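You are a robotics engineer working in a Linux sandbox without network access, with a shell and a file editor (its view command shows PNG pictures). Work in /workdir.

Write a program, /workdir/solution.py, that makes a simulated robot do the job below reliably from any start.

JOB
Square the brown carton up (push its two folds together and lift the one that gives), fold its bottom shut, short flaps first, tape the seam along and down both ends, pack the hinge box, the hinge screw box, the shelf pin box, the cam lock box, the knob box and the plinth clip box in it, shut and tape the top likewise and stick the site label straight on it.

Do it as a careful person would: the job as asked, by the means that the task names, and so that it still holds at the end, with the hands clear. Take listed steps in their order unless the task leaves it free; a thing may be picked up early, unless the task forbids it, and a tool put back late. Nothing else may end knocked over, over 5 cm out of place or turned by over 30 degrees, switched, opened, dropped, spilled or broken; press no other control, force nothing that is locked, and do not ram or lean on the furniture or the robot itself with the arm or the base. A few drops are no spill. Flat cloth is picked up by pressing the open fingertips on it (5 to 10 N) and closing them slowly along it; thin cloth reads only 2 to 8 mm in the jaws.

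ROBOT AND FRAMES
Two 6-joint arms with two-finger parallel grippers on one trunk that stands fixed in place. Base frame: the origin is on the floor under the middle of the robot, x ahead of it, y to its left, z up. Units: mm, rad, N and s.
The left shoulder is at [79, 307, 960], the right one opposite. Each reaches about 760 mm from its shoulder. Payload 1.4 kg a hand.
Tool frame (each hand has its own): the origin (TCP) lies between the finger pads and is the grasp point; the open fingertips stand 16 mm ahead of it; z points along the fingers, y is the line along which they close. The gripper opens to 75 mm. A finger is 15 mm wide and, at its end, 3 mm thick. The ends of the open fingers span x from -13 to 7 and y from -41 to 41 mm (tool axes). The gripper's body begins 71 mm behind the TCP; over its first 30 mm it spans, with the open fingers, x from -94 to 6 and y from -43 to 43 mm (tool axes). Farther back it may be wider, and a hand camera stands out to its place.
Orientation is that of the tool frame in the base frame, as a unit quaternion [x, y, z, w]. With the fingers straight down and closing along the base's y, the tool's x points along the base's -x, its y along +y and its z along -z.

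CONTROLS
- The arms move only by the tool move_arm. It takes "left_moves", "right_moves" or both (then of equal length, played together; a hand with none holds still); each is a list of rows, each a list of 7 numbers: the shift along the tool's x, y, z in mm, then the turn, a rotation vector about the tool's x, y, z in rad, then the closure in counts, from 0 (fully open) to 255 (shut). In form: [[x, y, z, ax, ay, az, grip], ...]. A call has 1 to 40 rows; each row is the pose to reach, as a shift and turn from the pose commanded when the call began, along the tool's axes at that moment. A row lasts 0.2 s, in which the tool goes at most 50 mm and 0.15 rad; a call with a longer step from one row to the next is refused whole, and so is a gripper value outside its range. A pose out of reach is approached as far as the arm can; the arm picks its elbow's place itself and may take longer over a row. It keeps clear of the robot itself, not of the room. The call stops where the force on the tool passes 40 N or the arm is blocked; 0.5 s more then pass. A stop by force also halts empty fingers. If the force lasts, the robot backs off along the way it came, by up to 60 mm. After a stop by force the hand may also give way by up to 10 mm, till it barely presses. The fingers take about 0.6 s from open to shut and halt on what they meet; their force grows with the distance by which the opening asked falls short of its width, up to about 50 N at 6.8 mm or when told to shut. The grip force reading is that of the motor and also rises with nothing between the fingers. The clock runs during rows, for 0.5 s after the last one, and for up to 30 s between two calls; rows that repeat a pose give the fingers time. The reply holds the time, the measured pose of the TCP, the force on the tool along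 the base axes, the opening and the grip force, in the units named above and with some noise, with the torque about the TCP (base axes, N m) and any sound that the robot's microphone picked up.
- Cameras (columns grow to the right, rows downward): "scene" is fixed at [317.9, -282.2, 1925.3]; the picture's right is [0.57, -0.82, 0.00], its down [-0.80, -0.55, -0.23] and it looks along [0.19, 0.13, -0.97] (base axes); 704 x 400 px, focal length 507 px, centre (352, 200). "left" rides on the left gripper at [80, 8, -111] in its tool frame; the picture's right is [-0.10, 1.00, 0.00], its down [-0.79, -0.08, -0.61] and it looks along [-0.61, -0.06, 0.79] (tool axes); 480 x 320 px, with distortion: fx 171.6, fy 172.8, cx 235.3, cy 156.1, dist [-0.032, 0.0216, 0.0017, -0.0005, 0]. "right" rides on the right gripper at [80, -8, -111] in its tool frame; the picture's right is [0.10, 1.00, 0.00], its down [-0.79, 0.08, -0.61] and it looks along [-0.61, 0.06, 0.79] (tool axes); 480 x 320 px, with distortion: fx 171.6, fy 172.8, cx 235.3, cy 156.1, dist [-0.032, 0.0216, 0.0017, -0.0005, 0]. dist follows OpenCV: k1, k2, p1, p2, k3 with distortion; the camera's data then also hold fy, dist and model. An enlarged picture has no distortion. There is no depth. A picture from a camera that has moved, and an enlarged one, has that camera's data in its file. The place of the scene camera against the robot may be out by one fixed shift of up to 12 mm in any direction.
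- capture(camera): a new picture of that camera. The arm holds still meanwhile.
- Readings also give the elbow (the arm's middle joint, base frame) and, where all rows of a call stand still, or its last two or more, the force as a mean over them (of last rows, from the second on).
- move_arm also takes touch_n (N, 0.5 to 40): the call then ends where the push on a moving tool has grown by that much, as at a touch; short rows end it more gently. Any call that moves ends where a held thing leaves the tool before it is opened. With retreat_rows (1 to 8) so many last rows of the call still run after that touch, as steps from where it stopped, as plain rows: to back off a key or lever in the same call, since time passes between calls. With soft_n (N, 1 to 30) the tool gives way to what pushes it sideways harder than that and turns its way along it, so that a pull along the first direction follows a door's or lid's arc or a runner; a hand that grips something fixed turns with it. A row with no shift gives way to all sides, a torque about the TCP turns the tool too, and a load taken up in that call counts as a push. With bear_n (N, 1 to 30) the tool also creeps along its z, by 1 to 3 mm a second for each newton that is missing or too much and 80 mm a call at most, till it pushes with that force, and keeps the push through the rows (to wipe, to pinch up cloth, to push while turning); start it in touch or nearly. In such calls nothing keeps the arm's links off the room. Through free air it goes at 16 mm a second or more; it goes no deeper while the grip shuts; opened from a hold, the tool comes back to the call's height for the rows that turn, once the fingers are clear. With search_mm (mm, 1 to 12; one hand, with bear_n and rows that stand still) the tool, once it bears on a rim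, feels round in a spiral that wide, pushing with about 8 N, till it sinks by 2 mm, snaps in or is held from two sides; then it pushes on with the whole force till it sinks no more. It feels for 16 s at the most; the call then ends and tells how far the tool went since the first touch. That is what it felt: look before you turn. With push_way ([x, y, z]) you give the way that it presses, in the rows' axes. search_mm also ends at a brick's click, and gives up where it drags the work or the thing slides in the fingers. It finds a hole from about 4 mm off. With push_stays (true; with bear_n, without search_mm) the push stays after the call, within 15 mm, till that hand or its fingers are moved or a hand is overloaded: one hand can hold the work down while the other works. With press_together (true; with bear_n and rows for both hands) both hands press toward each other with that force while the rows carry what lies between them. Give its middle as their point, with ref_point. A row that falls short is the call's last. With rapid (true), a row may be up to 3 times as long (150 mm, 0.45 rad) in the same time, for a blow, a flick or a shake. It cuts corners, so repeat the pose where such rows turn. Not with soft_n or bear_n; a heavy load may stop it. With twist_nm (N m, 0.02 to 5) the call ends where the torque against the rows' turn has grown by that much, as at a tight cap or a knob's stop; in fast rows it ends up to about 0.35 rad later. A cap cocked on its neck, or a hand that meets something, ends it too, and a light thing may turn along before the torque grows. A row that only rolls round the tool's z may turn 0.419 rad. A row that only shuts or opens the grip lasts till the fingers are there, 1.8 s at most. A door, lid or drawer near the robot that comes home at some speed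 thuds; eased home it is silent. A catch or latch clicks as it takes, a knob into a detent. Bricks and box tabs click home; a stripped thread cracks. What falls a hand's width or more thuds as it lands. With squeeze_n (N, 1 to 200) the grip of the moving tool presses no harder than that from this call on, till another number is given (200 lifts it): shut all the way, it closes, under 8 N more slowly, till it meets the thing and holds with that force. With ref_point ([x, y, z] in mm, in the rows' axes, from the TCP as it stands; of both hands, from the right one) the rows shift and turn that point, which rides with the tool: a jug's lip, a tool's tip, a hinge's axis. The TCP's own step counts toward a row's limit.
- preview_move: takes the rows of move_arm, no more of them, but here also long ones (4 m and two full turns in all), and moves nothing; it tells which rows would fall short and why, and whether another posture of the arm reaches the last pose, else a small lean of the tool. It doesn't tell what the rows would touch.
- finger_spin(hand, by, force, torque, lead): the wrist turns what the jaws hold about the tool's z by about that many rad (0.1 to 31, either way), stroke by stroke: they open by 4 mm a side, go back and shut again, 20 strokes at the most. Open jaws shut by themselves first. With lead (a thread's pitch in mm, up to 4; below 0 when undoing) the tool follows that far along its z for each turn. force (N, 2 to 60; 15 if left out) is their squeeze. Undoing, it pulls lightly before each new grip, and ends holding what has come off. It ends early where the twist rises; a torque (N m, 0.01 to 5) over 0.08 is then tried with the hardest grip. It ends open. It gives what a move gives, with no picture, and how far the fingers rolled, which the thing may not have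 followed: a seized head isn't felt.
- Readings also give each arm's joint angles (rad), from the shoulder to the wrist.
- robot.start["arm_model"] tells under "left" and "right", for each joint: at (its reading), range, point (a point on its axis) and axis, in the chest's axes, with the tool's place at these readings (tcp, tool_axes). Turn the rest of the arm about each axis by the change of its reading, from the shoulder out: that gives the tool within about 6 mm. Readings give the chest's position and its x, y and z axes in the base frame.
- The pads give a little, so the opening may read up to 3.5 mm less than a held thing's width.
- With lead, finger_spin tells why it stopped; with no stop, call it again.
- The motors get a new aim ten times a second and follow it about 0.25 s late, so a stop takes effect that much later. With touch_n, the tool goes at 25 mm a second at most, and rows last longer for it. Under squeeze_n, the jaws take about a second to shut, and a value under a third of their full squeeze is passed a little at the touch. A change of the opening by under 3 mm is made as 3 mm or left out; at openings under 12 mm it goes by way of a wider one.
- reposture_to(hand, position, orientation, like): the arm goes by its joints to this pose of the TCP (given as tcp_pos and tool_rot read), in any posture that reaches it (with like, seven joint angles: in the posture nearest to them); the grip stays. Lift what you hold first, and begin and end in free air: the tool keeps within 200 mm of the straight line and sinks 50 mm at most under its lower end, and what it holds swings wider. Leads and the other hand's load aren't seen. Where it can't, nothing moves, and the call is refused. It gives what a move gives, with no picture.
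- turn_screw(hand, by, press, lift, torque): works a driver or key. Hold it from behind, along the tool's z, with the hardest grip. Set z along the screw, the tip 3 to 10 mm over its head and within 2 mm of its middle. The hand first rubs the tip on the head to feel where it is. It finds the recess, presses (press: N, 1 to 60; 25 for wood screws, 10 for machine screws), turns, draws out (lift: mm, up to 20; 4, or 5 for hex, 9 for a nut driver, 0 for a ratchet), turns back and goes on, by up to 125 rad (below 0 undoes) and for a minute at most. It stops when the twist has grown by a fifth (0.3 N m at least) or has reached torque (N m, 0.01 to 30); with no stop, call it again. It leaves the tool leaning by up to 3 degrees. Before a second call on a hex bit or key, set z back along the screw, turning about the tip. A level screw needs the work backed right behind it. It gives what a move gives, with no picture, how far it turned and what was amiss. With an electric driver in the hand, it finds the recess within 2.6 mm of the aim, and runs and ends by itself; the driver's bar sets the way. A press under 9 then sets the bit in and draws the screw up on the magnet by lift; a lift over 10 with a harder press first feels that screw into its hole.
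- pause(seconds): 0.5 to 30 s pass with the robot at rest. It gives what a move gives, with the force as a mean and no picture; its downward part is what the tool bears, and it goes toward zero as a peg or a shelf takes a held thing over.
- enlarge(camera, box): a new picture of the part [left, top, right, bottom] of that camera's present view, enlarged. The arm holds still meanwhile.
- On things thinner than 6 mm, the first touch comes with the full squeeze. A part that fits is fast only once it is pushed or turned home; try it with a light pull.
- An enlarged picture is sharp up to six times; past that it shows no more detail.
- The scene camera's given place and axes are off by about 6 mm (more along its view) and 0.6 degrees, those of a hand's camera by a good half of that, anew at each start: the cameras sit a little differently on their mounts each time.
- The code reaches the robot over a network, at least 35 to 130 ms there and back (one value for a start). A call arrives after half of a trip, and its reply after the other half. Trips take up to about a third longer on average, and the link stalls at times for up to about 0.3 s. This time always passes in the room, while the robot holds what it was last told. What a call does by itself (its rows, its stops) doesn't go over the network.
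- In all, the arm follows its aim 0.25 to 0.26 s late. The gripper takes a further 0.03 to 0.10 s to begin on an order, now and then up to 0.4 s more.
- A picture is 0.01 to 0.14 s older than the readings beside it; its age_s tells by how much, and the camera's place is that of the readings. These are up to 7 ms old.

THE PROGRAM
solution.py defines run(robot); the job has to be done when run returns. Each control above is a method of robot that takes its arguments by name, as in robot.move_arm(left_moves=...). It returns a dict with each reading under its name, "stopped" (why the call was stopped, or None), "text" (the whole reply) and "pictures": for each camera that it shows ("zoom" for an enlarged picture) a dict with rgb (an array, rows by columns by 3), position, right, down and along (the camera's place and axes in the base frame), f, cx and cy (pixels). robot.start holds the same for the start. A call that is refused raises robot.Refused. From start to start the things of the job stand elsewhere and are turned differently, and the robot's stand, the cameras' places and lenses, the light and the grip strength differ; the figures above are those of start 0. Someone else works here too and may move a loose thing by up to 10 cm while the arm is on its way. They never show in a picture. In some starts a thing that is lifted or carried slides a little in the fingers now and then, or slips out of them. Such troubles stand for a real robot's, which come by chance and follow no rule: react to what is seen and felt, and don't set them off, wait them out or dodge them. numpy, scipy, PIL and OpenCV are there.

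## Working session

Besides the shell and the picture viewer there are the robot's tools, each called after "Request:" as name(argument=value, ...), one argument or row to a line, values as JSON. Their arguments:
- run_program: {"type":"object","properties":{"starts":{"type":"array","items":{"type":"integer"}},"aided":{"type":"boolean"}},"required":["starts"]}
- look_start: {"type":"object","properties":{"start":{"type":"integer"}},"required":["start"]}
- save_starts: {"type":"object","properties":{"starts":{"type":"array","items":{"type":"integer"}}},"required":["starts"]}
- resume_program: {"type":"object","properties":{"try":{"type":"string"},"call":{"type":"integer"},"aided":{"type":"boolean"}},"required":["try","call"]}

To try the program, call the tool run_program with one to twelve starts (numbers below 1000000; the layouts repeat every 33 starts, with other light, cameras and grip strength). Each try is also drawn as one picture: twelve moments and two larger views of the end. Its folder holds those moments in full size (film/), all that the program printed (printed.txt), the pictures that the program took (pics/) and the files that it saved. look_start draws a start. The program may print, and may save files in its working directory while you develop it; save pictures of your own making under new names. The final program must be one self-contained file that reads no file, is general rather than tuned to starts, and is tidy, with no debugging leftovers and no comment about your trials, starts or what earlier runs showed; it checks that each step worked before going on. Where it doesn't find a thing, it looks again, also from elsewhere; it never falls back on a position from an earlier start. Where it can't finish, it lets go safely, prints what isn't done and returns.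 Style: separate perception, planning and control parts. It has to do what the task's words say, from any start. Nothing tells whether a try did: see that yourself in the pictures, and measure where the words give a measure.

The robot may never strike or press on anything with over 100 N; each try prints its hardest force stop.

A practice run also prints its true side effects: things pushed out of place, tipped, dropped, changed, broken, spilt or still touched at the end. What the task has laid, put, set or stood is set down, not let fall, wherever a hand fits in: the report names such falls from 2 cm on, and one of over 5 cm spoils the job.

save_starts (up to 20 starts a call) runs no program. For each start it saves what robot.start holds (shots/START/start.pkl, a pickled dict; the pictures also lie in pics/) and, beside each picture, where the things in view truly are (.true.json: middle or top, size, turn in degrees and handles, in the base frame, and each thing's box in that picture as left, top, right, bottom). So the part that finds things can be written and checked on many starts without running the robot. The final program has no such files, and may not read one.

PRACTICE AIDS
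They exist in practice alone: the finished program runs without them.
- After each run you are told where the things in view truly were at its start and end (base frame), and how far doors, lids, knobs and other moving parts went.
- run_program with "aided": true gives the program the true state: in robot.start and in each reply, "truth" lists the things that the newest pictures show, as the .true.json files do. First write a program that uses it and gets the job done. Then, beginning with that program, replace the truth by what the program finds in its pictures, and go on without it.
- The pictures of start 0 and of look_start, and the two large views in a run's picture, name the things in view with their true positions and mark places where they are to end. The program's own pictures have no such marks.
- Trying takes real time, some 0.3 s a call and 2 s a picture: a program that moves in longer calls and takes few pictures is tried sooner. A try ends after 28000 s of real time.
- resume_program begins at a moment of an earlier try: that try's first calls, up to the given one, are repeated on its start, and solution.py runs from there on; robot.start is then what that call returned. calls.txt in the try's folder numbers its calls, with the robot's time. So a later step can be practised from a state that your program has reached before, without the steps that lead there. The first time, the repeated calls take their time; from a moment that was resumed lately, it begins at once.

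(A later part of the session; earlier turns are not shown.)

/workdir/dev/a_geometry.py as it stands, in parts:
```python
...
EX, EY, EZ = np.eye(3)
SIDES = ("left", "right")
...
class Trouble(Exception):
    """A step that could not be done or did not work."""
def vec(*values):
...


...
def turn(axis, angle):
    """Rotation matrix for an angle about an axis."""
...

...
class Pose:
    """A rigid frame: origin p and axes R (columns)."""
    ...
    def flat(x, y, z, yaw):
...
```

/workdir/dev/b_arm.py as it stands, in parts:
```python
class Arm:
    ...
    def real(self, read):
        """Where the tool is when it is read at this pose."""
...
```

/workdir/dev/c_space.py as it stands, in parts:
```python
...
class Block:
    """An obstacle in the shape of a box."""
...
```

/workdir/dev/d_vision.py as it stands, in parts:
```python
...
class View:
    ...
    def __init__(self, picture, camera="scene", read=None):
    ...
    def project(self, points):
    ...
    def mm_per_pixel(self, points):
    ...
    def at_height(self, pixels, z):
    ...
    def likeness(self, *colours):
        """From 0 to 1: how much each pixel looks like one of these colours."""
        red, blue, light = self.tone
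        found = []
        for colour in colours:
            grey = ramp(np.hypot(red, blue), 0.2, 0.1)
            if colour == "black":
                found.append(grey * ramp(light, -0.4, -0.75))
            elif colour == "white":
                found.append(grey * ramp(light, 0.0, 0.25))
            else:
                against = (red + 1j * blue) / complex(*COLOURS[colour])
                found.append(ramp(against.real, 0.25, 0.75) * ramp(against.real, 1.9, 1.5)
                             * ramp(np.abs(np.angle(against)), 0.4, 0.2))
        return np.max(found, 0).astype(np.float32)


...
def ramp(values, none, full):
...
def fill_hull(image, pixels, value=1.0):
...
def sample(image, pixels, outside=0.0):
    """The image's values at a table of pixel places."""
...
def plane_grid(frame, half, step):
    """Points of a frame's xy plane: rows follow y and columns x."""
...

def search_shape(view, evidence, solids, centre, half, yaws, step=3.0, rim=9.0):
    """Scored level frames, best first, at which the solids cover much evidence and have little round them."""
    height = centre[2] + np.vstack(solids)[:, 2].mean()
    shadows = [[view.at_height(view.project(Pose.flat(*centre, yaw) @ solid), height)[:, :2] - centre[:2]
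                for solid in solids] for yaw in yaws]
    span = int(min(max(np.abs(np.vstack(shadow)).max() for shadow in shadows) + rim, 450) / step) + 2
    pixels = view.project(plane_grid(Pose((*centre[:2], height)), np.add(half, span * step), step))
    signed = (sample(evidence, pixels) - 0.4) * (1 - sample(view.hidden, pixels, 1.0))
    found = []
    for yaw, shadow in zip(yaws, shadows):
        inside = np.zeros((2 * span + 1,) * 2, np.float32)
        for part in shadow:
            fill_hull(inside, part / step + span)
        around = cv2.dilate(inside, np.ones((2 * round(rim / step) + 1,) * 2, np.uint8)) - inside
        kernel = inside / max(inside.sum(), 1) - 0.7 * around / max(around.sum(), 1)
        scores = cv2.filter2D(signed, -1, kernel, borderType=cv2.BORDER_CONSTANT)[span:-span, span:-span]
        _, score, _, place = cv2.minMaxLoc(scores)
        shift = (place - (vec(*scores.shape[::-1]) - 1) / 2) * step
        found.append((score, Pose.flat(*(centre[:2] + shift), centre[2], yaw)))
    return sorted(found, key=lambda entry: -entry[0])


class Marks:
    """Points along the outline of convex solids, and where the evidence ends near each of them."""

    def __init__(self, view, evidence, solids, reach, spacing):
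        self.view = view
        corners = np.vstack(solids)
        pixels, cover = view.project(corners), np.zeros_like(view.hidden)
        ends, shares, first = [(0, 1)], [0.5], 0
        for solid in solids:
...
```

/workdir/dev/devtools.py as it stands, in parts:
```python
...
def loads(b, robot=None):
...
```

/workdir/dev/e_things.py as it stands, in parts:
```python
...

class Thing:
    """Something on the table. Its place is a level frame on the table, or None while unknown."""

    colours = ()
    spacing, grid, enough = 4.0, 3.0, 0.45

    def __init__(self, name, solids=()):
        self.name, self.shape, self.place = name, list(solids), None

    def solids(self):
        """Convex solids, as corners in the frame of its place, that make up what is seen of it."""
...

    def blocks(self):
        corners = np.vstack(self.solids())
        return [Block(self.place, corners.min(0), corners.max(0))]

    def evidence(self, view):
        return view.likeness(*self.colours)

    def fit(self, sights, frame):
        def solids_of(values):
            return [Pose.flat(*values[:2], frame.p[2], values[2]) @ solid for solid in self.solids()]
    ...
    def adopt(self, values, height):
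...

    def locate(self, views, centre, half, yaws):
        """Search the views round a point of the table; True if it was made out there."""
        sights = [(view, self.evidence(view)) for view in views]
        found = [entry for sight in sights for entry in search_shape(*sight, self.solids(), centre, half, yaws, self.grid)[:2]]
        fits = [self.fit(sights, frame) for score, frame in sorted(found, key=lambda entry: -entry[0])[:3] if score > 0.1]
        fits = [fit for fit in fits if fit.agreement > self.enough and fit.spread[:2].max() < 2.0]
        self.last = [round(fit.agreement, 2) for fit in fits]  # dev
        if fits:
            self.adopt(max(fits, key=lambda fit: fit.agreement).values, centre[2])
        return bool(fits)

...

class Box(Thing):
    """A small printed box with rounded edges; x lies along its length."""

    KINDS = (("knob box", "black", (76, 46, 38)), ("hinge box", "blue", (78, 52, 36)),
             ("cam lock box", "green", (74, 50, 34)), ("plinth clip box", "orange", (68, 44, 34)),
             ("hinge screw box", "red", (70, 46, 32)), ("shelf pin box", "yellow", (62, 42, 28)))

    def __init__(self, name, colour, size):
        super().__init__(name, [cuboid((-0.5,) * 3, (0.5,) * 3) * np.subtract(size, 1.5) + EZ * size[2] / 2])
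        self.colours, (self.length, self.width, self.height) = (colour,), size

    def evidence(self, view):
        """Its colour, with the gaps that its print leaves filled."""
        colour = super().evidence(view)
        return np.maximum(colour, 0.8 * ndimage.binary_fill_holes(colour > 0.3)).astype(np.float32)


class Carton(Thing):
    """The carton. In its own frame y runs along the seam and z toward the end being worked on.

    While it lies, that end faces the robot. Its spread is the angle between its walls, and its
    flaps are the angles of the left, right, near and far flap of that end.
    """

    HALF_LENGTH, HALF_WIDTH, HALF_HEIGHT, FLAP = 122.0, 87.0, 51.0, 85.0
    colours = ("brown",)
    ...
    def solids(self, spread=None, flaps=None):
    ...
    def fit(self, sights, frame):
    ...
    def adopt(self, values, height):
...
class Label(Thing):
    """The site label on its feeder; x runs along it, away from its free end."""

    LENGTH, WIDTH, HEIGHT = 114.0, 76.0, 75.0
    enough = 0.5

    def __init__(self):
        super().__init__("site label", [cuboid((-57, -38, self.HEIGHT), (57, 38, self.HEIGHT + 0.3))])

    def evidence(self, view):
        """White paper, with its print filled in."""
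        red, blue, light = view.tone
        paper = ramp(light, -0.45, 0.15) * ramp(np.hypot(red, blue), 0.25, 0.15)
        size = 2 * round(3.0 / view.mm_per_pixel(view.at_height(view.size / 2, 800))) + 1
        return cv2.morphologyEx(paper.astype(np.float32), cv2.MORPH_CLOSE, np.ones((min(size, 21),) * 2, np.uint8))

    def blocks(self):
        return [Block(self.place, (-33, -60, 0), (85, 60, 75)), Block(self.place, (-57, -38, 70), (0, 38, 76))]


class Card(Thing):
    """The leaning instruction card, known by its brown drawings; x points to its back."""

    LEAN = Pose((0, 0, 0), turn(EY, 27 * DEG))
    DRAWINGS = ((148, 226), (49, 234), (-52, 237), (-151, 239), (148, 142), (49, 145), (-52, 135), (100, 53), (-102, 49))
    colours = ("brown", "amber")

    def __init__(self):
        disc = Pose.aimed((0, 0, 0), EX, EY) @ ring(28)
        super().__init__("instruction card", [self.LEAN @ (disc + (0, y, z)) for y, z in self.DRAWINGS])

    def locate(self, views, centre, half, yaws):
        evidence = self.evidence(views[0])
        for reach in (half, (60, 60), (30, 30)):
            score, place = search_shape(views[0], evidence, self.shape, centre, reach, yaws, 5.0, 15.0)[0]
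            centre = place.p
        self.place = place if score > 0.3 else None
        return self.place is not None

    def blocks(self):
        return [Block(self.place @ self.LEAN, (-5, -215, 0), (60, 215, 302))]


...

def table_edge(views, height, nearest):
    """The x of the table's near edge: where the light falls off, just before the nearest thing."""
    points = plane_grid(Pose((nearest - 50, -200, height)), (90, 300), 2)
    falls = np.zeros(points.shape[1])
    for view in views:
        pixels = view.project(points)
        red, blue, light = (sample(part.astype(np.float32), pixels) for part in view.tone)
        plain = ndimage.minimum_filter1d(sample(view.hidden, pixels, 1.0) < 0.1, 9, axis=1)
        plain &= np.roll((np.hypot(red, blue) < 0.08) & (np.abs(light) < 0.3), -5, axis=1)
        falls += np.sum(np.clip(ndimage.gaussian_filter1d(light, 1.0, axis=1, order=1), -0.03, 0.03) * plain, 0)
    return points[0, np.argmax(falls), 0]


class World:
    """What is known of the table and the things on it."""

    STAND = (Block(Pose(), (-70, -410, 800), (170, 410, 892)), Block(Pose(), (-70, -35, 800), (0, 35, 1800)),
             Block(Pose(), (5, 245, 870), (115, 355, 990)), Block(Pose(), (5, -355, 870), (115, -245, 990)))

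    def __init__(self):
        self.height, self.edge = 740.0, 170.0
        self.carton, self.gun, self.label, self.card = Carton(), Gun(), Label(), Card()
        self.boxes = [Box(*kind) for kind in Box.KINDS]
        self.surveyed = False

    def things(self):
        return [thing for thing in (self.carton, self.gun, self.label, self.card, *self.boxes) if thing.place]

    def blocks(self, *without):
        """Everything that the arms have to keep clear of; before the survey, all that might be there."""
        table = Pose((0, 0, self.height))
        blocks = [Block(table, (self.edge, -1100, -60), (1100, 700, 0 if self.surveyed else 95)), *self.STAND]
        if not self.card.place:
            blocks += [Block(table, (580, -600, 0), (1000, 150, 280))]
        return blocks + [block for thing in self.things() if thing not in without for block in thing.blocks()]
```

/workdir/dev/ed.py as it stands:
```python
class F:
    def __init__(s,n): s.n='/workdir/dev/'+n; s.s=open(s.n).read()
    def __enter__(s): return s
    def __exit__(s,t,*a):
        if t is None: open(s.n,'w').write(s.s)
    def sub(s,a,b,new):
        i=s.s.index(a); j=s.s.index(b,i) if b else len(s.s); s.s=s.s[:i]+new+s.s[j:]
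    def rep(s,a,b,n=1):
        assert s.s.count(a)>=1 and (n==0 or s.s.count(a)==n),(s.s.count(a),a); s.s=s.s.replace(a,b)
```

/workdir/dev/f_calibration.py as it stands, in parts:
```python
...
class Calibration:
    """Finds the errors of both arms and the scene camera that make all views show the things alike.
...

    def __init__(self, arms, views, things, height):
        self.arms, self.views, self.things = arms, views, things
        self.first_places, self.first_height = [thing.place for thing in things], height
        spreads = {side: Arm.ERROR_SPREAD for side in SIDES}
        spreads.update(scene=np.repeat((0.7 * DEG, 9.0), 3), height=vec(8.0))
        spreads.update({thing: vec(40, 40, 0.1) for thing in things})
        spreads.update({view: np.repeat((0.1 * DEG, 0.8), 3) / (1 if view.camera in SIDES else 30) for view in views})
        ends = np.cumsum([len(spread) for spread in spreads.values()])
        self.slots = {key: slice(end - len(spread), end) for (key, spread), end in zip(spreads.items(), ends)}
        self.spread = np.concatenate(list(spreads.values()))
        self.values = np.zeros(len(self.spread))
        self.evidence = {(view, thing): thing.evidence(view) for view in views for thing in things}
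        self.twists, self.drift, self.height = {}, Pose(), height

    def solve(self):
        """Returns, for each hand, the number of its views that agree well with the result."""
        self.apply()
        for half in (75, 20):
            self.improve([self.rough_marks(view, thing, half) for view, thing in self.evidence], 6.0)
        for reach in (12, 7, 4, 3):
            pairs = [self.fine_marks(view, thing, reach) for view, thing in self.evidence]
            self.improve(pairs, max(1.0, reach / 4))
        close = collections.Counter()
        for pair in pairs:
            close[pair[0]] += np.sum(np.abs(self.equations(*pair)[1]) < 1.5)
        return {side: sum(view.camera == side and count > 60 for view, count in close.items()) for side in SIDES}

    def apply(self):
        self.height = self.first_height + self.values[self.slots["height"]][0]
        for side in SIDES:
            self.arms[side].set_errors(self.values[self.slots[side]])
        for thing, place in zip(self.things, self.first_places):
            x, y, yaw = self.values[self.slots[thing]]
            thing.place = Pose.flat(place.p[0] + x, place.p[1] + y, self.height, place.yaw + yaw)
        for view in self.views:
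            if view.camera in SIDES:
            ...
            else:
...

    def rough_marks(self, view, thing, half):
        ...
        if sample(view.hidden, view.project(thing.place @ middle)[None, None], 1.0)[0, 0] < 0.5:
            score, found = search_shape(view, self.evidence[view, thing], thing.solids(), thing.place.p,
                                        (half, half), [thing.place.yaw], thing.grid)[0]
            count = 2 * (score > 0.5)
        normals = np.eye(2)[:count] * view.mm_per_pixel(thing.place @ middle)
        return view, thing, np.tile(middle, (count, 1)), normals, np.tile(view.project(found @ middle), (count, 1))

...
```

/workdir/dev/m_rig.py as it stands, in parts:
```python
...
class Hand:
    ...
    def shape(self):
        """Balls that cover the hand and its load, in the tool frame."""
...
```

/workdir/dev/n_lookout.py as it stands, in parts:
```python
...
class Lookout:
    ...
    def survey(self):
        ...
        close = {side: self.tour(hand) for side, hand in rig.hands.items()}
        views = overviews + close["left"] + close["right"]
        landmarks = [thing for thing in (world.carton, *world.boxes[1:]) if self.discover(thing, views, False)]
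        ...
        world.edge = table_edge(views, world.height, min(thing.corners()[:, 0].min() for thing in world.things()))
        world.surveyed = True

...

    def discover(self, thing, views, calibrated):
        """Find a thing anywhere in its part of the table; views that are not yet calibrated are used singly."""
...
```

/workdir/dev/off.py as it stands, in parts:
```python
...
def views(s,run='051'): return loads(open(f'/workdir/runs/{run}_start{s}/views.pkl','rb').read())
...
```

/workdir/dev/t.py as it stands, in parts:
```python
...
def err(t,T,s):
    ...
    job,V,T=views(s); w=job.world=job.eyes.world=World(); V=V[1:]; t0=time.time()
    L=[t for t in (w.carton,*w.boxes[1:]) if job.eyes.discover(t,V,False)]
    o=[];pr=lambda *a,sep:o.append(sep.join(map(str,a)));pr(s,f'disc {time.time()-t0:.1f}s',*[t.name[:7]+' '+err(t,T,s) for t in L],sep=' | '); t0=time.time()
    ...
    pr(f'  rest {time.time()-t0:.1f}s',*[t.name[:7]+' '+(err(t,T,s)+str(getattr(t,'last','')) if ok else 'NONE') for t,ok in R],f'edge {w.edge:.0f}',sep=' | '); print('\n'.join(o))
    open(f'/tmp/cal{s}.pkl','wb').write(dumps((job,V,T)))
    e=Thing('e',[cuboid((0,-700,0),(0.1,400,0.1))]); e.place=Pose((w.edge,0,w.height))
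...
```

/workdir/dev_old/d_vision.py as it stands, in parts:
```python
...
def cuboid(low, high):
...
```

View /tmp/m.png

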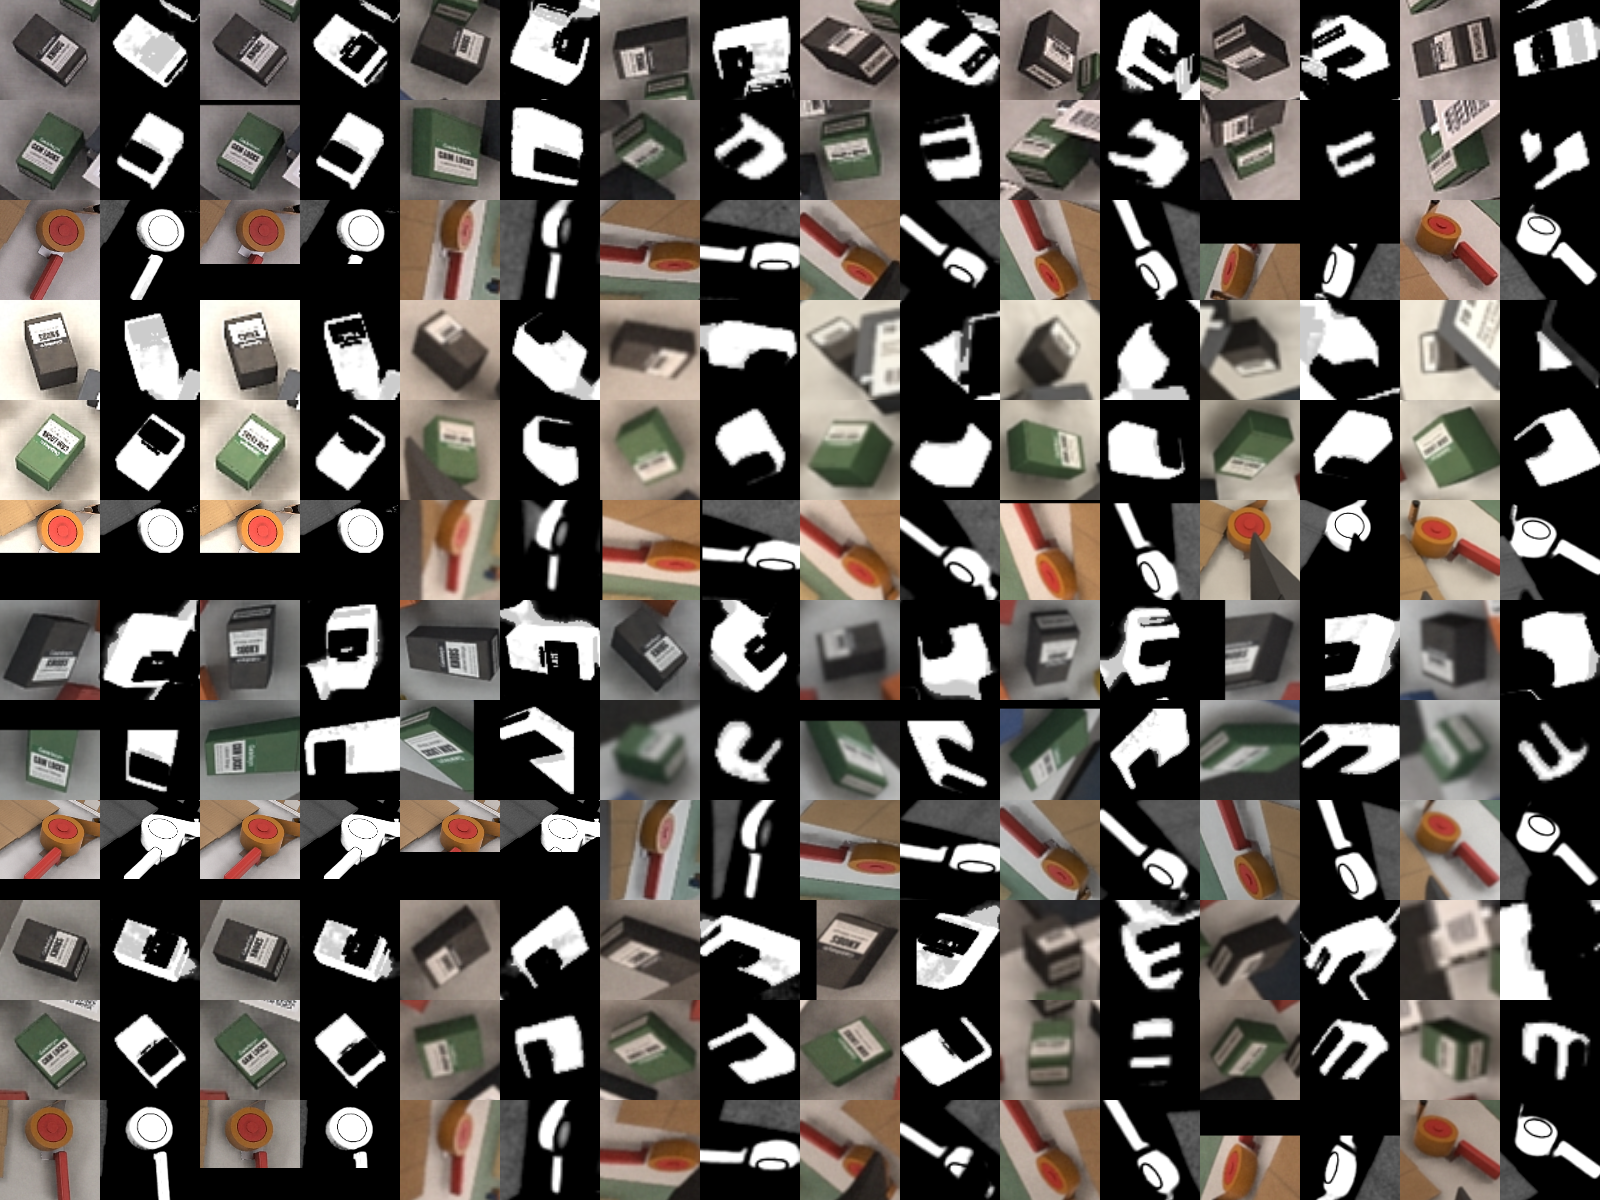

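```bash
cd /workdir/dev; python3 - <<'E'
from ed import F
with F('d_vision.py') as f:
    f.rep("ramp(light, -0.4, -0.75)","ramp(light, -0.5, -0.9)")
    f.sub("def search_shape(","class Marks",'''def layers(solids):
    """Convex solids cut into a few level layers: the height of each, and the outlines in it."""
    clouds = [np.vstack([(solid[:, None] * share + solid * (1 - share)).reshape(-1, 3) for share in (0, 0.2, 0.4)])
              for solid in solids]
    low, high = np.vstack(solids)[:, 2].min() - 0.1, np.vstack(solids)[:, 2].max() + 0.1
    bounds = np.linspace(low, high, 1 + int(np.clip((high - low) / 12, 1, 6)))
    for bottom, top in zip(bounds, bounds[1:]):
        parts = [cloud[(cloud[:, 2] >= bottom) & (cloud[:, 2] <= top), :2] for cloud in clouds]
        yield (bottom + top) / 2, [cv2.convexHull(part.astype(np.float32))[:, 0] for part in parts if len(part)]


def search_shape(sights, solids, centre, half, yaws, step):
    """Scored level frames, best first, at which the solids cover much evidence and have little round them."""
    span = int(np.linalg.norm(np.vstack(solids)[:, :2], axis=1).max() / step) + 5
    scores = []
    for height, outlines in layers(solids):
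        points = plane_grid(Pose(centre + EZ * height), np.add(half, span * step), step)
        votes = voters = 0
        for view, evidence in sights:
            pixels = view.project(points)
            seen = 1 - sample(view.hidden, pixels, 1.0)
            votes, voters = votes + seen * (sample(evidence, pixels) - 0.4), voters + seen
        votes = votes / np.maximum(voters, max(1.0, len(sights) / 3))
        scores.append([])
        for yaw in yaws:
            inside = np.zeros((2 * span + 1,) * 2, np.float32)
            for outline in outlines:
                fill_hull(inside, outline @ turn(EZ, yaw)[:2, :2].T / step + span)
            around = cv2.dilate(inside, np.ones((7, 7), np.uint8)) - inside
            kernel = inside / max(inside.sum(), 1) - 0.5 * around / max(around.sum(), 1)
            scores[-1].append(cv2.filter2D(votes, -1, kernel, borderType=cv2.BORDER_CONSTANT)[span:-span, span:-span])
    found = []
    for yaw, table in zip(yaws, np.mean(scores, 0)):
        _, score, _, place = cv2.minMaxLoc(table)
        shift = (place - (vec(*table.shape[::-1]) - 1) / 2) * step
        found.append((score, Pose.flat(*(centre[:2] + shift), centre[2], yaw)))
    return sorted(found, key=lambda entry: -entry[0])


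''')
with F('e_things.py') as f:
    f.sub("    def locate(self, views","class Box",'''    def sights(self, views):
        return [(view, self.evidence(view)) for view in views]

    def spot(self, views, centre, half, yaws):
        """Search a wide part of the table and take the best match as its rough place; False if there is none."""
        score, place = search_shape(self.sights(views), self.solids(), centre, half, yaws, 1.5 * self.grid)[0]
        self.place = place if score > 0.0 else None
        self.last = round(score, 2)  # dev
        return self.place is not None

    def locate(self, views, centre, half, yaws):
        """Search the views round a point of the table; True if it was clearly made out there."""
        sights = self.sights(views)
        found = search_shape(sights, self.solids(), centre, half, yaws, self.grid)
        fits = [self.fit(sights, frame) for score, frame in found[:3] if score > 0.05]
        self.last = [round(float(x), 2) for x in (found[0][0], *[fit.agreement for fit in fits])]  # dev
        fits = [fit for fit in fits if fit.agreement > self.enough and fit.spread[:2].max() < 2.0]
        if fits:
            self.adopt(max(fits, key=lambda fit: fit.agreement).values, centre[2])
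        return bool(fits)


''')
    f.sub("        colour = super().evidence(view)","class Carton",'''        colour = super().evidence(view)
        for corners in self.lookalikes:
            fill_hull(colour, view.project(corners), 0.0)
        filled = np.zeros_like(colour)
        for outline in cv2.findContours((colour > 0.6).astype(np.uint8), cv2.RETR_EXTERNAL, cv2.CHAIN_APPROX_SIMPLE)[0]:
            middle, radius = cv2.minEnclosingCircle(outline)
            if radius * view.mm_per_pixel(view.at_height(middle, TABLE_HEIGHT + 30)) < 70:
                fill_hull(filled, outline[:, 0], 0.8)
        return np.maximum(colour, filled)


''')
    f.rep("        self.colours, (self.length","        self.lookalikes = []\n        self.colours, (self.length")
    f.sub("    def locate(self, views, centre, half, yaws):\n        evidence = self.evidence(views[0])","    def blocks",'''    def evidence(self, view):
        red, blue, _ = view.tone
        return (ramp(red, 0.02, 0.06) * ramp(blue, -0.03, -0.09)).astype(np.float32)

''')
    f.rep('    colours = ("brown", "amber")\n','    grid = 4.0\n')
    f.rep("class Thing:","TABLE_HEIGHT = 740.0\n\n\nclass Thing:"); f.rep("= 740.0, 170.0","= TABLE_HEIGHT, 170.0")
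    f.sub('    """The x of the table','class World','''    """The x of the table's near edge: the line, near the nearest thing, at which plain table ends in most views."""
    points = plane_grid(Pose((max(nearest - 30, 240), -150, height)), (70, 450), 2)
    steps = np.zeros(points.shape[1])
    for view in views:
        pixels = view.project(points)
        red, blue, light = tone = np.array([sample(part.astype(np.float32), pixels) for part in view.tone])
        plain = ndimage.minimum_filter1d(sample(view.hidden, pixels, 1.0) < 0.1, 9, axis=1)
        plain &= np.roll((np.hypot(red, blue) < 0.08) & (np.abs(light) < 0.4), -5, axis=1)
        change = np.sum(np.clip(ndimage.gaussian_filter1d(tone, 1.0, axis=2, order=1), -0.03, 0.03) * plain, 1)
        steps += np.sqrt(np.linalg.norm(change, axis=0))
    return points[0, np.argmax(steps), 0]


''')
with F('f_calibration.py') as f:
    f.sub("            score, found = search_shape","        normals = np.eye",'''            score, found = search_shape([(view, self.evidence[view, thing])], thing.solids(), thing.place.p,
                                        (half, half), [thing.place.yaw], thing.grid)[0]
            count = 2 * (score > 0.4)
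''')
    f.rep("def solve(self):","def solve(self, rough_reaches):"); f.rep("for half in (75, 20):","for half in rough_reaches:")
    f.rep("def __init__(self, arms, views, things, height):","def __init__(self, arms, views, things, earlier=None):")
    f.rep("        self.first_places, self.first_height = [thing.place for thing in things], height\n","        self.first_places = [thing.place for thing in things]\n")
    f.rep("self.first_height +","TABLE_HEIGHT +"); f.rep("{}, Pose(), height","{}, Pose(), TABLE_HEIGHT")
    f.rep("        self.evidence = {",'''        for key in (*SIDES, "scene", "height") if earlier else ():
            self.values[self.slots[key]] = earlier.values[earlier.slots[key]]
        self.evidence = {''')
with F('n_lookout.py') as f:
    f.sub("    def discover(",None,'''    def make_out(self, views):
        """Calibrate on the plainest things, find the others, and calibrate again on all of them."""
        world, searches = self.world, self.searches()
        arms = {side: hand.arm for side, hand in self.rig.hands.items()}
        dark_box, *bright_boxes = world.boxes
        plainest = [thing for thing in (world.carton, *bright_boxes) if thing.spot(views, *searches[thing])]
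        first = Calibration(arms, views, plainest)
        first.solve((75, 20))
        world.height = first.height
        for thing in (world.carton, world.gun, world.label, *world.boxes):
            if thing is dark_box:
                dark_box.lookalikes = [world.label.place @ cuboid(*Label.FEEDER)]
            if not thing.spot(views, *self.searches()[thing]):
                raise Trouble(f"the {thing.name} is nowhere to be seen")
        final = Calibration(arms, views, [world.carton, world.gun, world.label, *world.boxes], first)
        self.last = final.solve((25,))
        if min(self.last.values()) < 5:
            raise Trouble("the cameras do not agree on what lies on the table")
        self.drift, world.height = final.drift, final.height
        world.card.spot(views, *self.searches()[world.card])
        world.edge = table_edge(views, world.height, min(thing.corners()[:, 0].min() for thing in world.things()))
''')
    f.sub("        views = overviews +","        world.surveyed",'''        self.make_out(overviews + close["left"] + close["right"])
        for hand in rig.hands.values():
            hand.aim = hand.arm.real(hand.told)
''')
with F('e_things.py') as f:
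    f.rep("    enough = 0.5\n","    FEEDER = (-34, -61, 0), (86, 61, 75)\n    enough = 0.5\n"); f.rep("Block(self.place, (-33, -60, 0), (85, 60, 75))","Block(self.place, *self.FEEDER)")
with F('t.py') as f:
    f.sub("    L=[t for","    open(f'/tmp/cal",'''    try: job.eyes.make_out(V)
    except Trouble as e: print(s,e)
    print(s,f'{time.time()-t0:.0f}s z{w.height:.1f}',*[t.name[:7]+' '+err(t,T,s)+f' ({t.last})' for t in w.things()],f'edge {w.edge:.0f}',sep=' | ')
''')
E
(timeout 500 python3 t.py 0 4 6 7 & timeout 500 python3 t.py 11 18 9; wait) | sed 's/np.int64//g'; python3 ../montage.py /tmp/m.png 2 0.85 /tmp/o{0,4,6,7,9,11,18}.png
```

```text
11 | 18s z741.3 | carton -10.0,2.8,-0.3° (0.72) | tape gu -2.2,5.9,0.8° (0.41) | site la -10.9,1.1,-0.2° (0.64) | instruc ?730,-274,741 4 (0.29) | knob bo -12.0,-0.3,-1.5° (0.35) | hinge b -11.9,1.2,-0.4° (0.51) | cam loc -10.8,1.5,0.7° (0.47) | plinth  -9.8,0.2,0.8° (0.49) | hinge s -11.3,1.2,0.6° (0.56) | shelf p -10.5,0.2,-0.1° (0.51) | edge 240
18 | 17s z740.9 | carton 0.3,1.7,-0.1° (0.69) | tape gu 7.9,4.6,-0.3° (0.39) | site la -1.4,2.7,0.5° (0.61) | instruc -95.0,3.9,3.0° (0.29) | knob bo -1.9,1.2,0.4° (0.46) | hinge b -2.4,2.5,-0.5° (0.49) | cam loc -1.8,1.4,-0.0° (0.53) | plinth  -1.0,1.7,0.6° (0.55) | hinge s -2.7,1.0,0.3° (0.45) | shelf p -0.8,1.0,0.6° (0.51) | edge 200
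9 | 16s z739.0 | carton -1.9,0.5,-0.3° (0.72) | tape gu 4.9,4.1,0.0° (0.37) | site la -1.4,-0.3,-0.4° (0.61) | instruc ?640,-466,739 4 (0.28) | knob bo -1.6,-0.9,0.1° (0.43) | hinge b -0.7,1.0,-1.1° (0.5) | cam loc -1.4,0.2,-1.0° (0.48) | plinth  -1.4,0.5,-1.0° (0.5) | hinge s -1.4,0.3,0.1° (0.53) | shelf p -0.8,0.2,-1.5° (0.46) | edge 306
0 | 19s z741.1 | carton 1.4,3.4,-0.1° (0.73) | tape gu 8.8,7.4,-0.2° (0.41) | site la 0.1,2.7,0.1° (0.65) | instruc ?814,-418,741 0 (0.33) | knob bo -0.1,2.4,0.1° (0.42) | hinge b 0.4,2.0,-0.2° (0.51) | cam loc 0.2,2.3,1.1° (0.46) | plinth  1.0,2.5,-0.0° (0.5) | hinge s 0.7,2.4,-0.0° (0.5) | shelf p 1.1,2.3,0.8° (0.52) | edge 350
4 | 18s z737.2 | carton 1.6,2.7,0.0° (0.73) | tape gu 9.0,6.0,-0.5° (0.38) | site la 0.2,4.7,0.3° (0.6) | instruc -90.2,4.9,2.0° (0.33) | knob bo -0.7,3.9,0.7° (0.43) | hinge b 1.1,5.2,0.0° (0.5) | cam loc 0.2,4.5,0.0° (0.49) | plinth  0.3,5.1,0.7° (0.48) | hinge s 1.5,3.9,0.7° (0.52) | shelf p 0.9,3.2,-0.1° (0.55) | edge 301
6 | 16s z738.4 | carton 3.0,4.7,0.4° (0.72) | tape gu 11.8,7.9,-0.0° (0.34) | site la 4.6,1.7,0.4° (0.56) | instruc ?682,-298,738 0 (0.33) | knob bo 2.7,5.0,-0.8° (0.37) | hinge b 1.9,5.9,-0.1° (0.53) | cam loc 3.2,4.6,0.1° (0.54) | plinth  2.3,4.6,-0.3° (0.55) | hinge s 2.8,6.0,-0.2° (0.54) | shelf p 2.6,5.0,-0.5° (0.51) | edge 252
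7 | 9s z740.5 | carton 0.1,4.1,-0.0° (0.75) | tape gu 10.3,8.6,0.6° (0.4) | site la -3.5,4.9,0.2° (0.57) | instruc -90.7,8.8,1.0° (0.33) | knob bo -4.4,2.3,0.9° (0.42) | hinge b -4.2,5.9,1.0° (0.5) | cam loc -3.9,6.5,1.0° (0.54) | plinth  -1.5,5.0,1.0° (0.51) | hinge s -2.9,3.1,1.1° (0.51) | shelf p -2.2,2.8,0.5° (0.48) | edge 250
```

View /tmp/m.png

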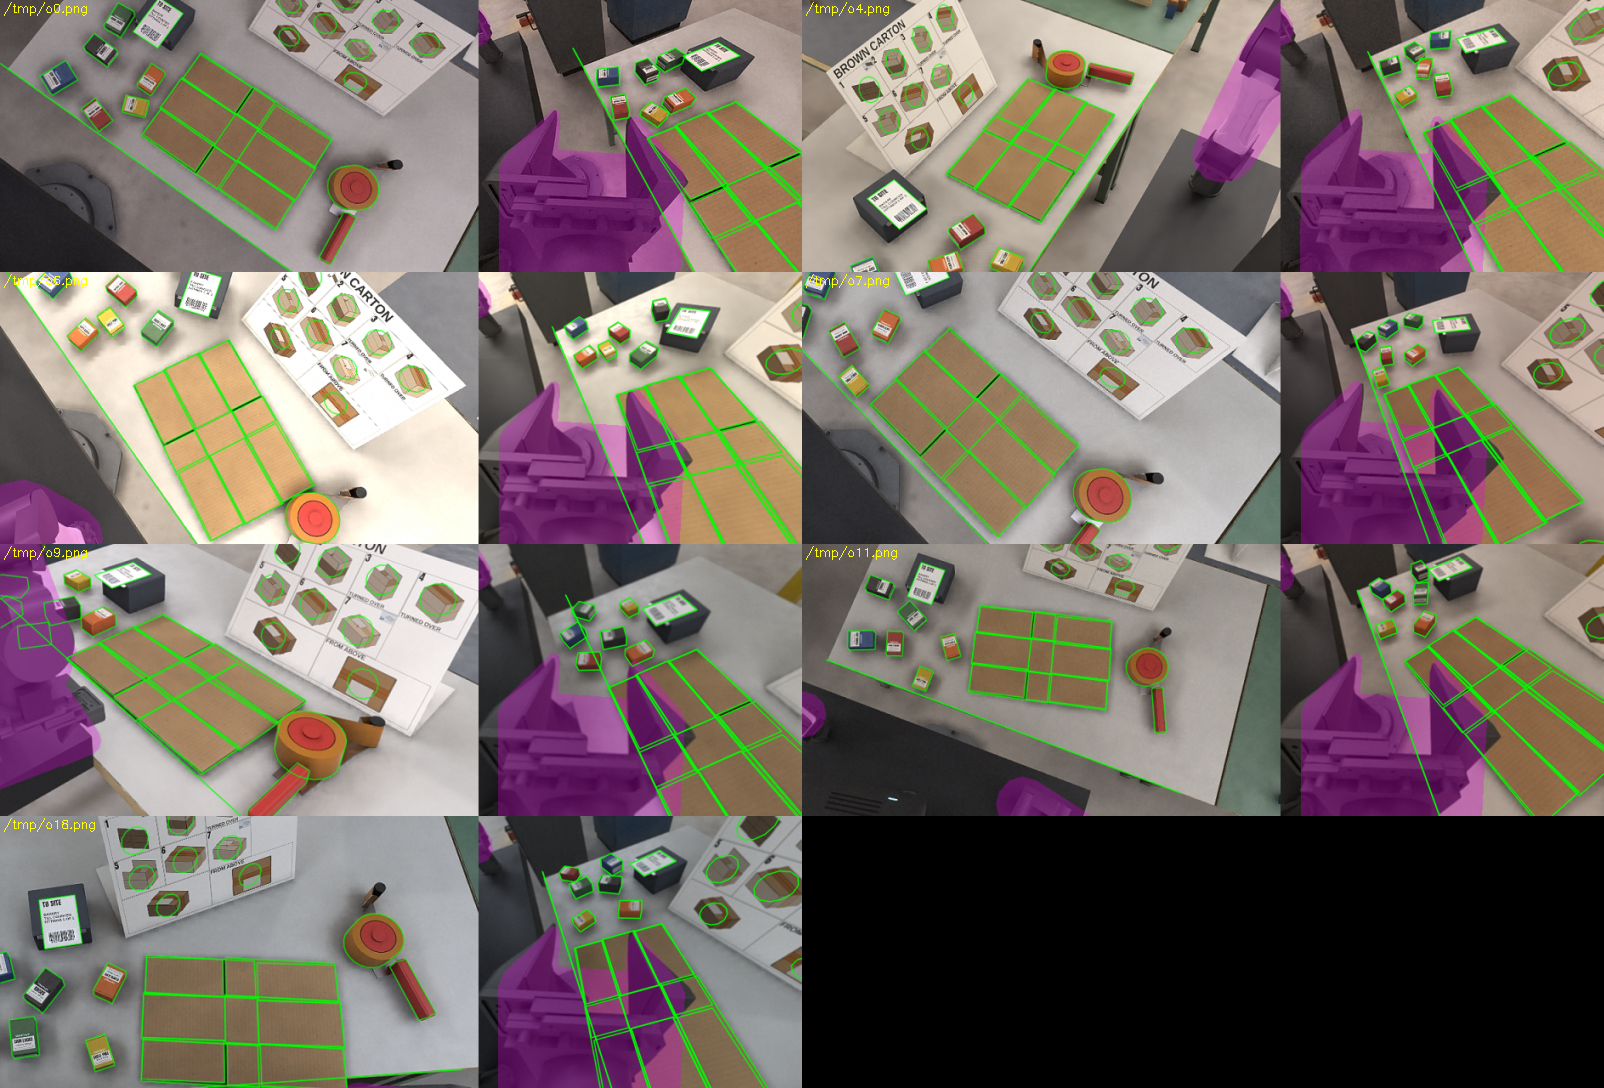

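```bash
cd /workdir/dev; python3 - <<'E'
from ed import F
with F('e_things.py') as f:
    f.rep("def table_edge(views, height, nearest):","def table_edge(views, height, things):")
    f.rep("    points = plane_grid(Pose((max(nearest","    nearest = min(thing.corners()[:, 0].min() for thing in things)\n    points = plane_grid(Pose((max(nearest")
    f.rep('''        pixels = view.project(points)
        red, blue, light = tone''','''        pixels, hidden = view.project(points), view.hidden.copy()
        for thing in things:
            fill_hull(hidden, view.project(thing.corners()))
        red, blue, light = tone''')
    f.rep("minimum_filter1d(sample(view.hidden,","minimum_filter1d(sample(hidden,")
with F('n_lookout.py') as f:
    f.rep("min(thing.corners()[:, 0].min() for thing in world.things()))","world.things())")
E
python3 -c "
from off import *
for s in (0,4,6,7,9,11,18):
    job,V,T=loads(open(f'/tmp/cal{s}.pkl','rb').read()); print(s,table_edge(V,job.world.height,job.world.things()))"
cd ../dev_old; sed -n '/^def \|^class /,$p' devtools.py | sed -n '40,200p'; cat exp/e9.py exp/e8.py exp/lib1.py
```

```text
0 349.87913298508994
4 300.9081303586276
6 252.1666619101013
7 250.0
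9 292.0
11 240.0
18 200.0
        t = T[n]
        if n == 'brown carton': out.append(f"carton {t['centre']} yaw {t['yaw']} tilt {t['tilt']}")
        elif 'carton' in n and 'now' in t: out.append(''.join(w[0] for w in n.split()[2:]) + f" {t['now']:.3g}")
    log('    truth:', ', '.join(out))

def checkpoint(rig, name, **extra):
    rig.note(rig.robot.pause(seconds=0.5))
    enc = lambda v: ('POSE', v.p.tolist(), v.R.tolist()) if isinstance(v, Pose) else v
    with open(f'cp_{name}.pkl', 'wb') as f:
        pickle.dump(dict(n=rig.robot.n, aim={s: enc(rig.aim[s]) for s in SIDES}, grip=rig.grip, extra={k: enc(v) for k, v in extra.items()}), f)
    log('== checkpoint', name, 'call', rig.robot.n)

def begin(robot):
    cp = pickle.loads(RESUME) if RESUME else None
    rig = Rig(Spy(robot, cp['n'] if cp else 0))
    dec = lambda v: Pose(v[1], v[2]) if isinstance(v, tuple) and v and isinstance(v[0], str) and v[0] == 'POSE' else v
    if cp:
        rig.aim = {s: dec(cp['aim'][s]) for s in SIDES}; rig.grip = cp['grip']
        return rig, {k: dec(v) for k, v in cp['extra'].items()}
    for s in SIDES: rig.jump(s, Pose.aimed(rig.at[s].p, -EZ, -EX))
    return rig, {}

def hand(p, heading=0.0, pitch=90.0, roll=0.0):
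    """degrees"""
    R = turn(EZ, heading * DEG) @ turn(EY, pitch * DEG) @ np.array([[0, 0, 1], [0, 1, 0], [-1, 0, 0]]) @ turn(EZ, roll * DEG)
    return Pose(p, R)

def chk(side, poses, tag=''):
    poses = poses if isinstance(poses, list) else [poses]
    for i, P in enumerate(poses):
        if isinstance(P, tuple): P = P[0]
        if isinstance(P, Pose) and joint_room(side, P) < 0.0:
            q = arm_joints(side, P)
            log('   ?? out of reach', tag, side, i, P.p, None if q is None else q / DEG)
    return poses

TIP = vec(-2, 0, 16)
def tipat(p, R):
    R = R.R if isinstance(R, Pose) else R
    return Pose(np.asarray(p, float) - R @ TIP, R)

def wallgrip(W, sg, phi, alpha, cam):
    d = vec(math.cos(phi * DEG), 0, -math.sin(phi * DEG)); m = sg * EY
    return W @ Pose.aimed((0, 0, 0), -m * math.cos(alpha * DEG) + d * math.sin(alpha * DEG), cam * m).stepped((7 * cam, 0, -16))

DRY = False; STRICT = True
def world7():
    B = [Block(Pose((550, -100, 690)), (700, 1200, 100)), Block(Pose((0, 0, 850)), (330, 800, 100)),
         Block(Pose.flat(604, 118, 777, -21 * DEG), (120, 118, 76)), Block(Pose((760, -140, 800)), (260, 420, 120))]
    B += [Block(Pose.flat(x, y, 758, a * DEG), (50, 76, 38)) for x, y, a in ((405, 319, -64), (342, 158, 165), (289, 64, 177), (524, 317, -144), (295, 280, 122), (437, 108, -72))]
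    B += [Block(Pose((60, y, 930)), (110, 110, 120)) for y in (300, -300)]
    return B

def rate(side, poses, gap, blocks, skip=0):
    room = min(joint_room(side, P) for P in poses)
    if room < -0.3: return room / DEG, -99
    H = hand_balls(gap)[skip:]
    return room / DEG, min(clearance(arm_balls(side, arm_joints(side, P), H), blocks[k] if isinstance(blocks[0], list) else blocks) for k, P in enumerate(poses))

ATTITUDES = [hand((0, 0, 0), h, p, r).R for p in range(0, 91, 15) for h in (range(-150, 151, 15) if p < 90 else (0,)) for r in range(-180, 180, 30)]
def attitude(side, tips, blocks, want, gap=0, others=None, skip=8, tag=''):
    want = unit(want)
    R, e = choose(side, ATTITUDES, lambda R: [tipat(p, R) for p in tips], hand_balls(gap)[skip:], blocks, others, lambda R: 0.6 * math.acos(min(1, R[:, 2] @ want)))
    log('plan', tag, side, f'ease {e:.2f} z', I(R[:, 2] * 100), 'x', I(R[:, 0] * 100))
    return R

def tube(rig):
    """lying tube from the truth: base frame on the table and wall angle"""
    rig.capture('scene'); T = rig.robot.truth
    if DRY: return Pose.flat(410, -169, 740, 0), 88 * DEG
    t = T['brown carton left wall']; a = t['axis']; C = Pose.flat(*t['pivot'][:2], 740, math.atan2(-a[1], -a[0]))
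    ang = t['now'] * DEG
    log('    tube', 'brown carton left wall' in rig.robot.fresh, t['now'], t['pivot'], t['centre'], a)
    c = Pose(t['centre'][:2] + [740], C.R).stepped((0, 85 * math.cos(ang) - 122, 0))
    return c, ang

def force_of(rig, s, point=None):
    point = rig.at[s] @ TIP if point is None else point
    q = arm_joints(s, rig.at[s]); dq = arm_joints(s, rig.aim[s]) - q; pts, ax, _ = arm_chain(s, q)
    J = np.cross(ax, point - pts); w = vec(1, 1, 1, 4, 4, 4)
    return np.linalg.lstsq(J * w[:, None], dq * JOINT_STIFFNESS * w, rcond=None)[0]
def run(robot):
    rig,X=begin(robot); C=X['C']
    def H(s,y,z,f=0,up=0):
        sg=1 if s=='right' else -1
        P=tipat(C@(-20,y,z+z0[s]),C.R@turn(EX,sg*lean[s]*DEG)@hand((0,0,0),0,90,0).R)
        return pushing(s,P,C.R@vec(0,f*sg,up),C@(-20,y,z))
    tip=lambda s: C.inv()@(rig.at[s]@TIP)-EZ*z0[s]
    def ang():
        rig.capture('scene'); T=rig.robot.truth
        n=[n for n in rig.robot.fresh if n.endswith('wall')][0]
        return T[n]['now'] if 'back' not in n else round(180-T[n]['now'],1)
    for ll,gl,rl,hr in ((20,0,14,4),(20,0,14,6),(20,0,6,8),(45,0,14,8),(20,0,14,10),(20,0,14,11.5)):
        lean=dict(left=ll,right=rl); z0=dict(left=0,right=0)
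        rig.move(left=(H('left',150,40),int(255-gl*3.4)),right=H('right',-305,40),speed=100)
        rig.move(left=[H('left',146,15),H('left',146,4),H('left',118,3),H('left',128,3),H('left',128,-2)],right=[H('right',-305,15),H('right',-305,15),H('right',-305,-3)],speed=40,settle=2)
        z0={s:tip(s)[2] for s in SIDES}; log(ll,rig.gap['left'],rl,hr,'z0',*z0.values())
        rig.move(left=H('left',128,0,0,-8),right=H('right',-303,hr),speed=40,settle=2); e=tip('right')[2]-hr
        rig.move(right=H('right',-255,hr-e),speed=30,settle=2); yl,yr,zr=tip('left')[1],tip('right')[1],tip('right')[2]; log('  met',tip('left'),tip('right'),e)
        rig.move(left=H('left',yl,0,7,-8),right=H('right',yr,zr,9,0),speed=60)
        out=[]
        for f in (9,12,15,19):
            h=22
            rig.move(left=H('left',yl,0,f-2,-8),right=H('right',yr,zr+h,f,0.5-f*h/410),speed=60,settle=5)
            a=ang(); out.append(f'{f}N:{a} ({I(tip("left")[1:])} {I(tip("right")[1:])})')
            if a>4 or tip('right')[1]>yr+25: break
        log('  ',*out)
        rig.move(left=[H('left',yl,0,3,-6),H('left',yl,0,0,-4)],right=[H('right',yr,zr+3,3),H('right',yr-25,15)],speed=200,settle=3)
import itertools
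def turn_over(rig,B,K0,K1,a,b,look,f=9):
    """K0,K1: flat frames at the walls' centre before/after; a: height before, b: height after"""
    def Kp(t,up=10):
        P=K0.toward(K1,t); P.p[2]=740+a*math.cos(t*math.pi/2)+b*math.sin(t*math.pi/2)+up
        return Pose(P.p,P.R@turn(EY,t*math.pi/2))
    path=[Kp(0,0)]+[Kp(t) for t in (.25,.5,.75)]+[Kp(1,0)]
    size=(272,230,178) if a<100 else (178,230,272)
    def pose(s,par,K,off=0):
        sg=1 if s=='left' else -1; W=K.stepped((0,(124+off)*sg,0))
        if s=='right': return wallgrip(W,sg,par[0],par[1],-1)
        return tipat(W.p,wallgrip(W,sg,par[0],par[1],1).R@turn(EZ,par[2]*DEG))
    par={}
    for s,opts in (('right',itertools.product(range(-10,50,5),(35,40,45))),('left',itertools.product(range(0,70,10),(30,45),range(-180,180,30)))):
        par[s],e=choose(s,list(opts),lambda o:[pose(s,o,k) for k in path],hand_balls(0 if s=='left' else 70)[8:],[B+[Block(k,size)] for k in path]); log('plan',s,e,par[s])
    def G(s,K,off=0,f=0):
        sg=1 if s=='left' else -1
        return pushing(s,pose(s,par[s],K,off),-sg*f*K.R[:,1],K@(0,124*sg,0))
    def both(L,**k): return rig.move(**{s:[G(s,*x) for x in L] for s in SIDES},**k)
    BB=B+[Block(path[0],vec(*size)+(0,40,0))]
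    rig.travel('left',G('left',path[0],40),BB,SHUT); rig.travel('right',G('right',path[0],40),BB,17)
    both([(path[0],14),(path[0],-4),(path[0],0,f)],speed=40,settle=2); look('sq')
    both([(Kp(t),0,f) for t in np.linspace(0,.5,6)],speed=100,spin=.5,settle=2); look('half')
    both([(Kp(t),0,f) for t in np.linspace(.5,1,6)],speed=100,spin=.5,settle=2); look('up')
    both([(Kp(1,-4),0,f)],speed=40,settle=2)
    both([(Kp(1,-4),0,0),(Kp(1,-4),40)],speed=80); look('free')
    BB=B+[Block(path[-1],vec(*size)+(0,40,0))]
    rig.travel('left',hand((330,200,1000),0,70),BB); rig.travel('right',hand((330,-560,1000),-45,70),BB); look('away')
def run(robot):
    rig,X=begin(robot); C=Pose.flat(410,-119,740,-1*DEG)
    B=world7()+[Block(Pose((440,-525,769)),(330,125,58))]
    def look(tag): st(rig,tag); zoom(rig,(410,-200,860),220); carton_truth(rig)
    def L(C,y,z,lean=45): return tipat(C@(0,y,z),C.R@turn(EX,-lean*DEG)@hand((0,0,0),0,80,0).R)
    def arc(C,a,lean=20,r=155,gap=0):
        y,z=-120-r*math.cos(a*DEG)-5*math.sin(a*DEG),4+r*math.sin(a*DEG)-5*math.cos(a*DEG)
        return (tipat(C@(0,y,z),C.R@turn(EX,lean*DEG)@hand((0,0,0),0,85,0).R).stepped((0,gap/2,0)),int(255-gap*3.4))
    rig.move(left=[L(C,140,30),L(C,128,10)],right=[arc(C,50)[0].moved((0,0,90)),arc(C,50)],speed=100)
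    rig.move(right=[arc(C,a) for a in range(50,91,10)],speed=80)
    C=C.stepped((0,-50,0))
    rig.move(left=L(C,128,10),right=arc(C,90),speed=60)
    rig.move(right=[arc(C,90,gap=g) for g in (25,50,75)]+[arc(C,100,12,150,75),arc(C,108,10,149,75)],speed=50); look('fork')
    rig.move(left=[L(C,190,60),L(C,300,170)])
    rig.move(right=[arc(C,a,10,np.interp(a,(108,143),(149,140)),75) for a in (115,125,135,143)],speed=80,settle=8); look('over')
    rig.move(right=[arc(C,a,10,r,75) for a,r in ((135,145),(120,152),(100,160),(85,165),(85,200))],speed=80); look('back')
    C,a=tube(rig)
    checkpoint(rig,'sq2',C=C)
    turn_over(rig,B,C.stepped((0,-85*math.cos(a),0)),Pose.flat(390,-219,0,-18*DEG),89,136,look)
    checkpoint(rig,'stand')
import itertools
def stand_up(rig,B,C,G0,L,look,skew=0.0):
    """C: frame on the table under the lying walls' centre; G0: place of the standing carton"""
    D=174; s='right'
    P0=C.stepped((L-51,skew,0))
    def tool(P,g,b,sg,up=0): 
        return P@Pose((0,0,0),turn(EY,g*DEG))@Pose((-L-85,0,D),turn(EY,(b-g)*DEG))@hand((22,0,up),0,0,90*sg)
    def poses(o):
        b0,b1,sg=o; P1=G0.stepped((-87,0,0))
        P=[tool(P0,0,b0,sg,22).moved(C.R@vec(-40,0,-10)),tool(P0,0,b0,sg,22)]+[tool(P0,b0*t,b0,sg,u) for t,u in ((.33,24),(.66,18),(1,10))]+[tool(P0,b0,b0,sg)]
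        for t in (.1,.25,.5,.75,1):
            P.append(tool(P0.toward(P1,t).moved((0,0,16)),b0+(b1-b0)*t,b0+(b1-b0)*t,sg))
        P+=[tool(P1,g,b1,sg) for g in (b1,(b1+90)/2,90)]
        P.append(P[-1].moved((-10,0,55)))
        return P
    opts=list(itertools.product(range(25,46,5),range(65,91,5),(1,-1)))
    cost=lambda o:o[0]*.03+(90-o[1])*.012
    o,e=choose(s,opts,poses,hand_balls(45),B,None,cost); log('plan',s,o,e)
    P=poses(o); g=lambda mm:int(255-3.4*mm)
    BB=B+[Block(C.stepped((0,0,89)),(272,250,178))]
    rig.travel(s,P[0],BB,g(70))
    M=lambda p,**k: rig.move(**{s:p},**k)
    M(P[1],speed=100); look('in')
    M([(P[2],g(56)),(P[3],g(42)),(P[4],g(26))],speed=100); look('hook')
    M((P[5],SHUT),speed=20,settle=4,squeeze_n=25); look('pinch')
    M(P[6:11],speed=120,settle=3); look('hang')
    M(P[11],speed=80); look('down')
    M([g(24),P[12],P[13]],speed=60); look('90')
    M([g(40),P[14]],speed=80); look('free')
```

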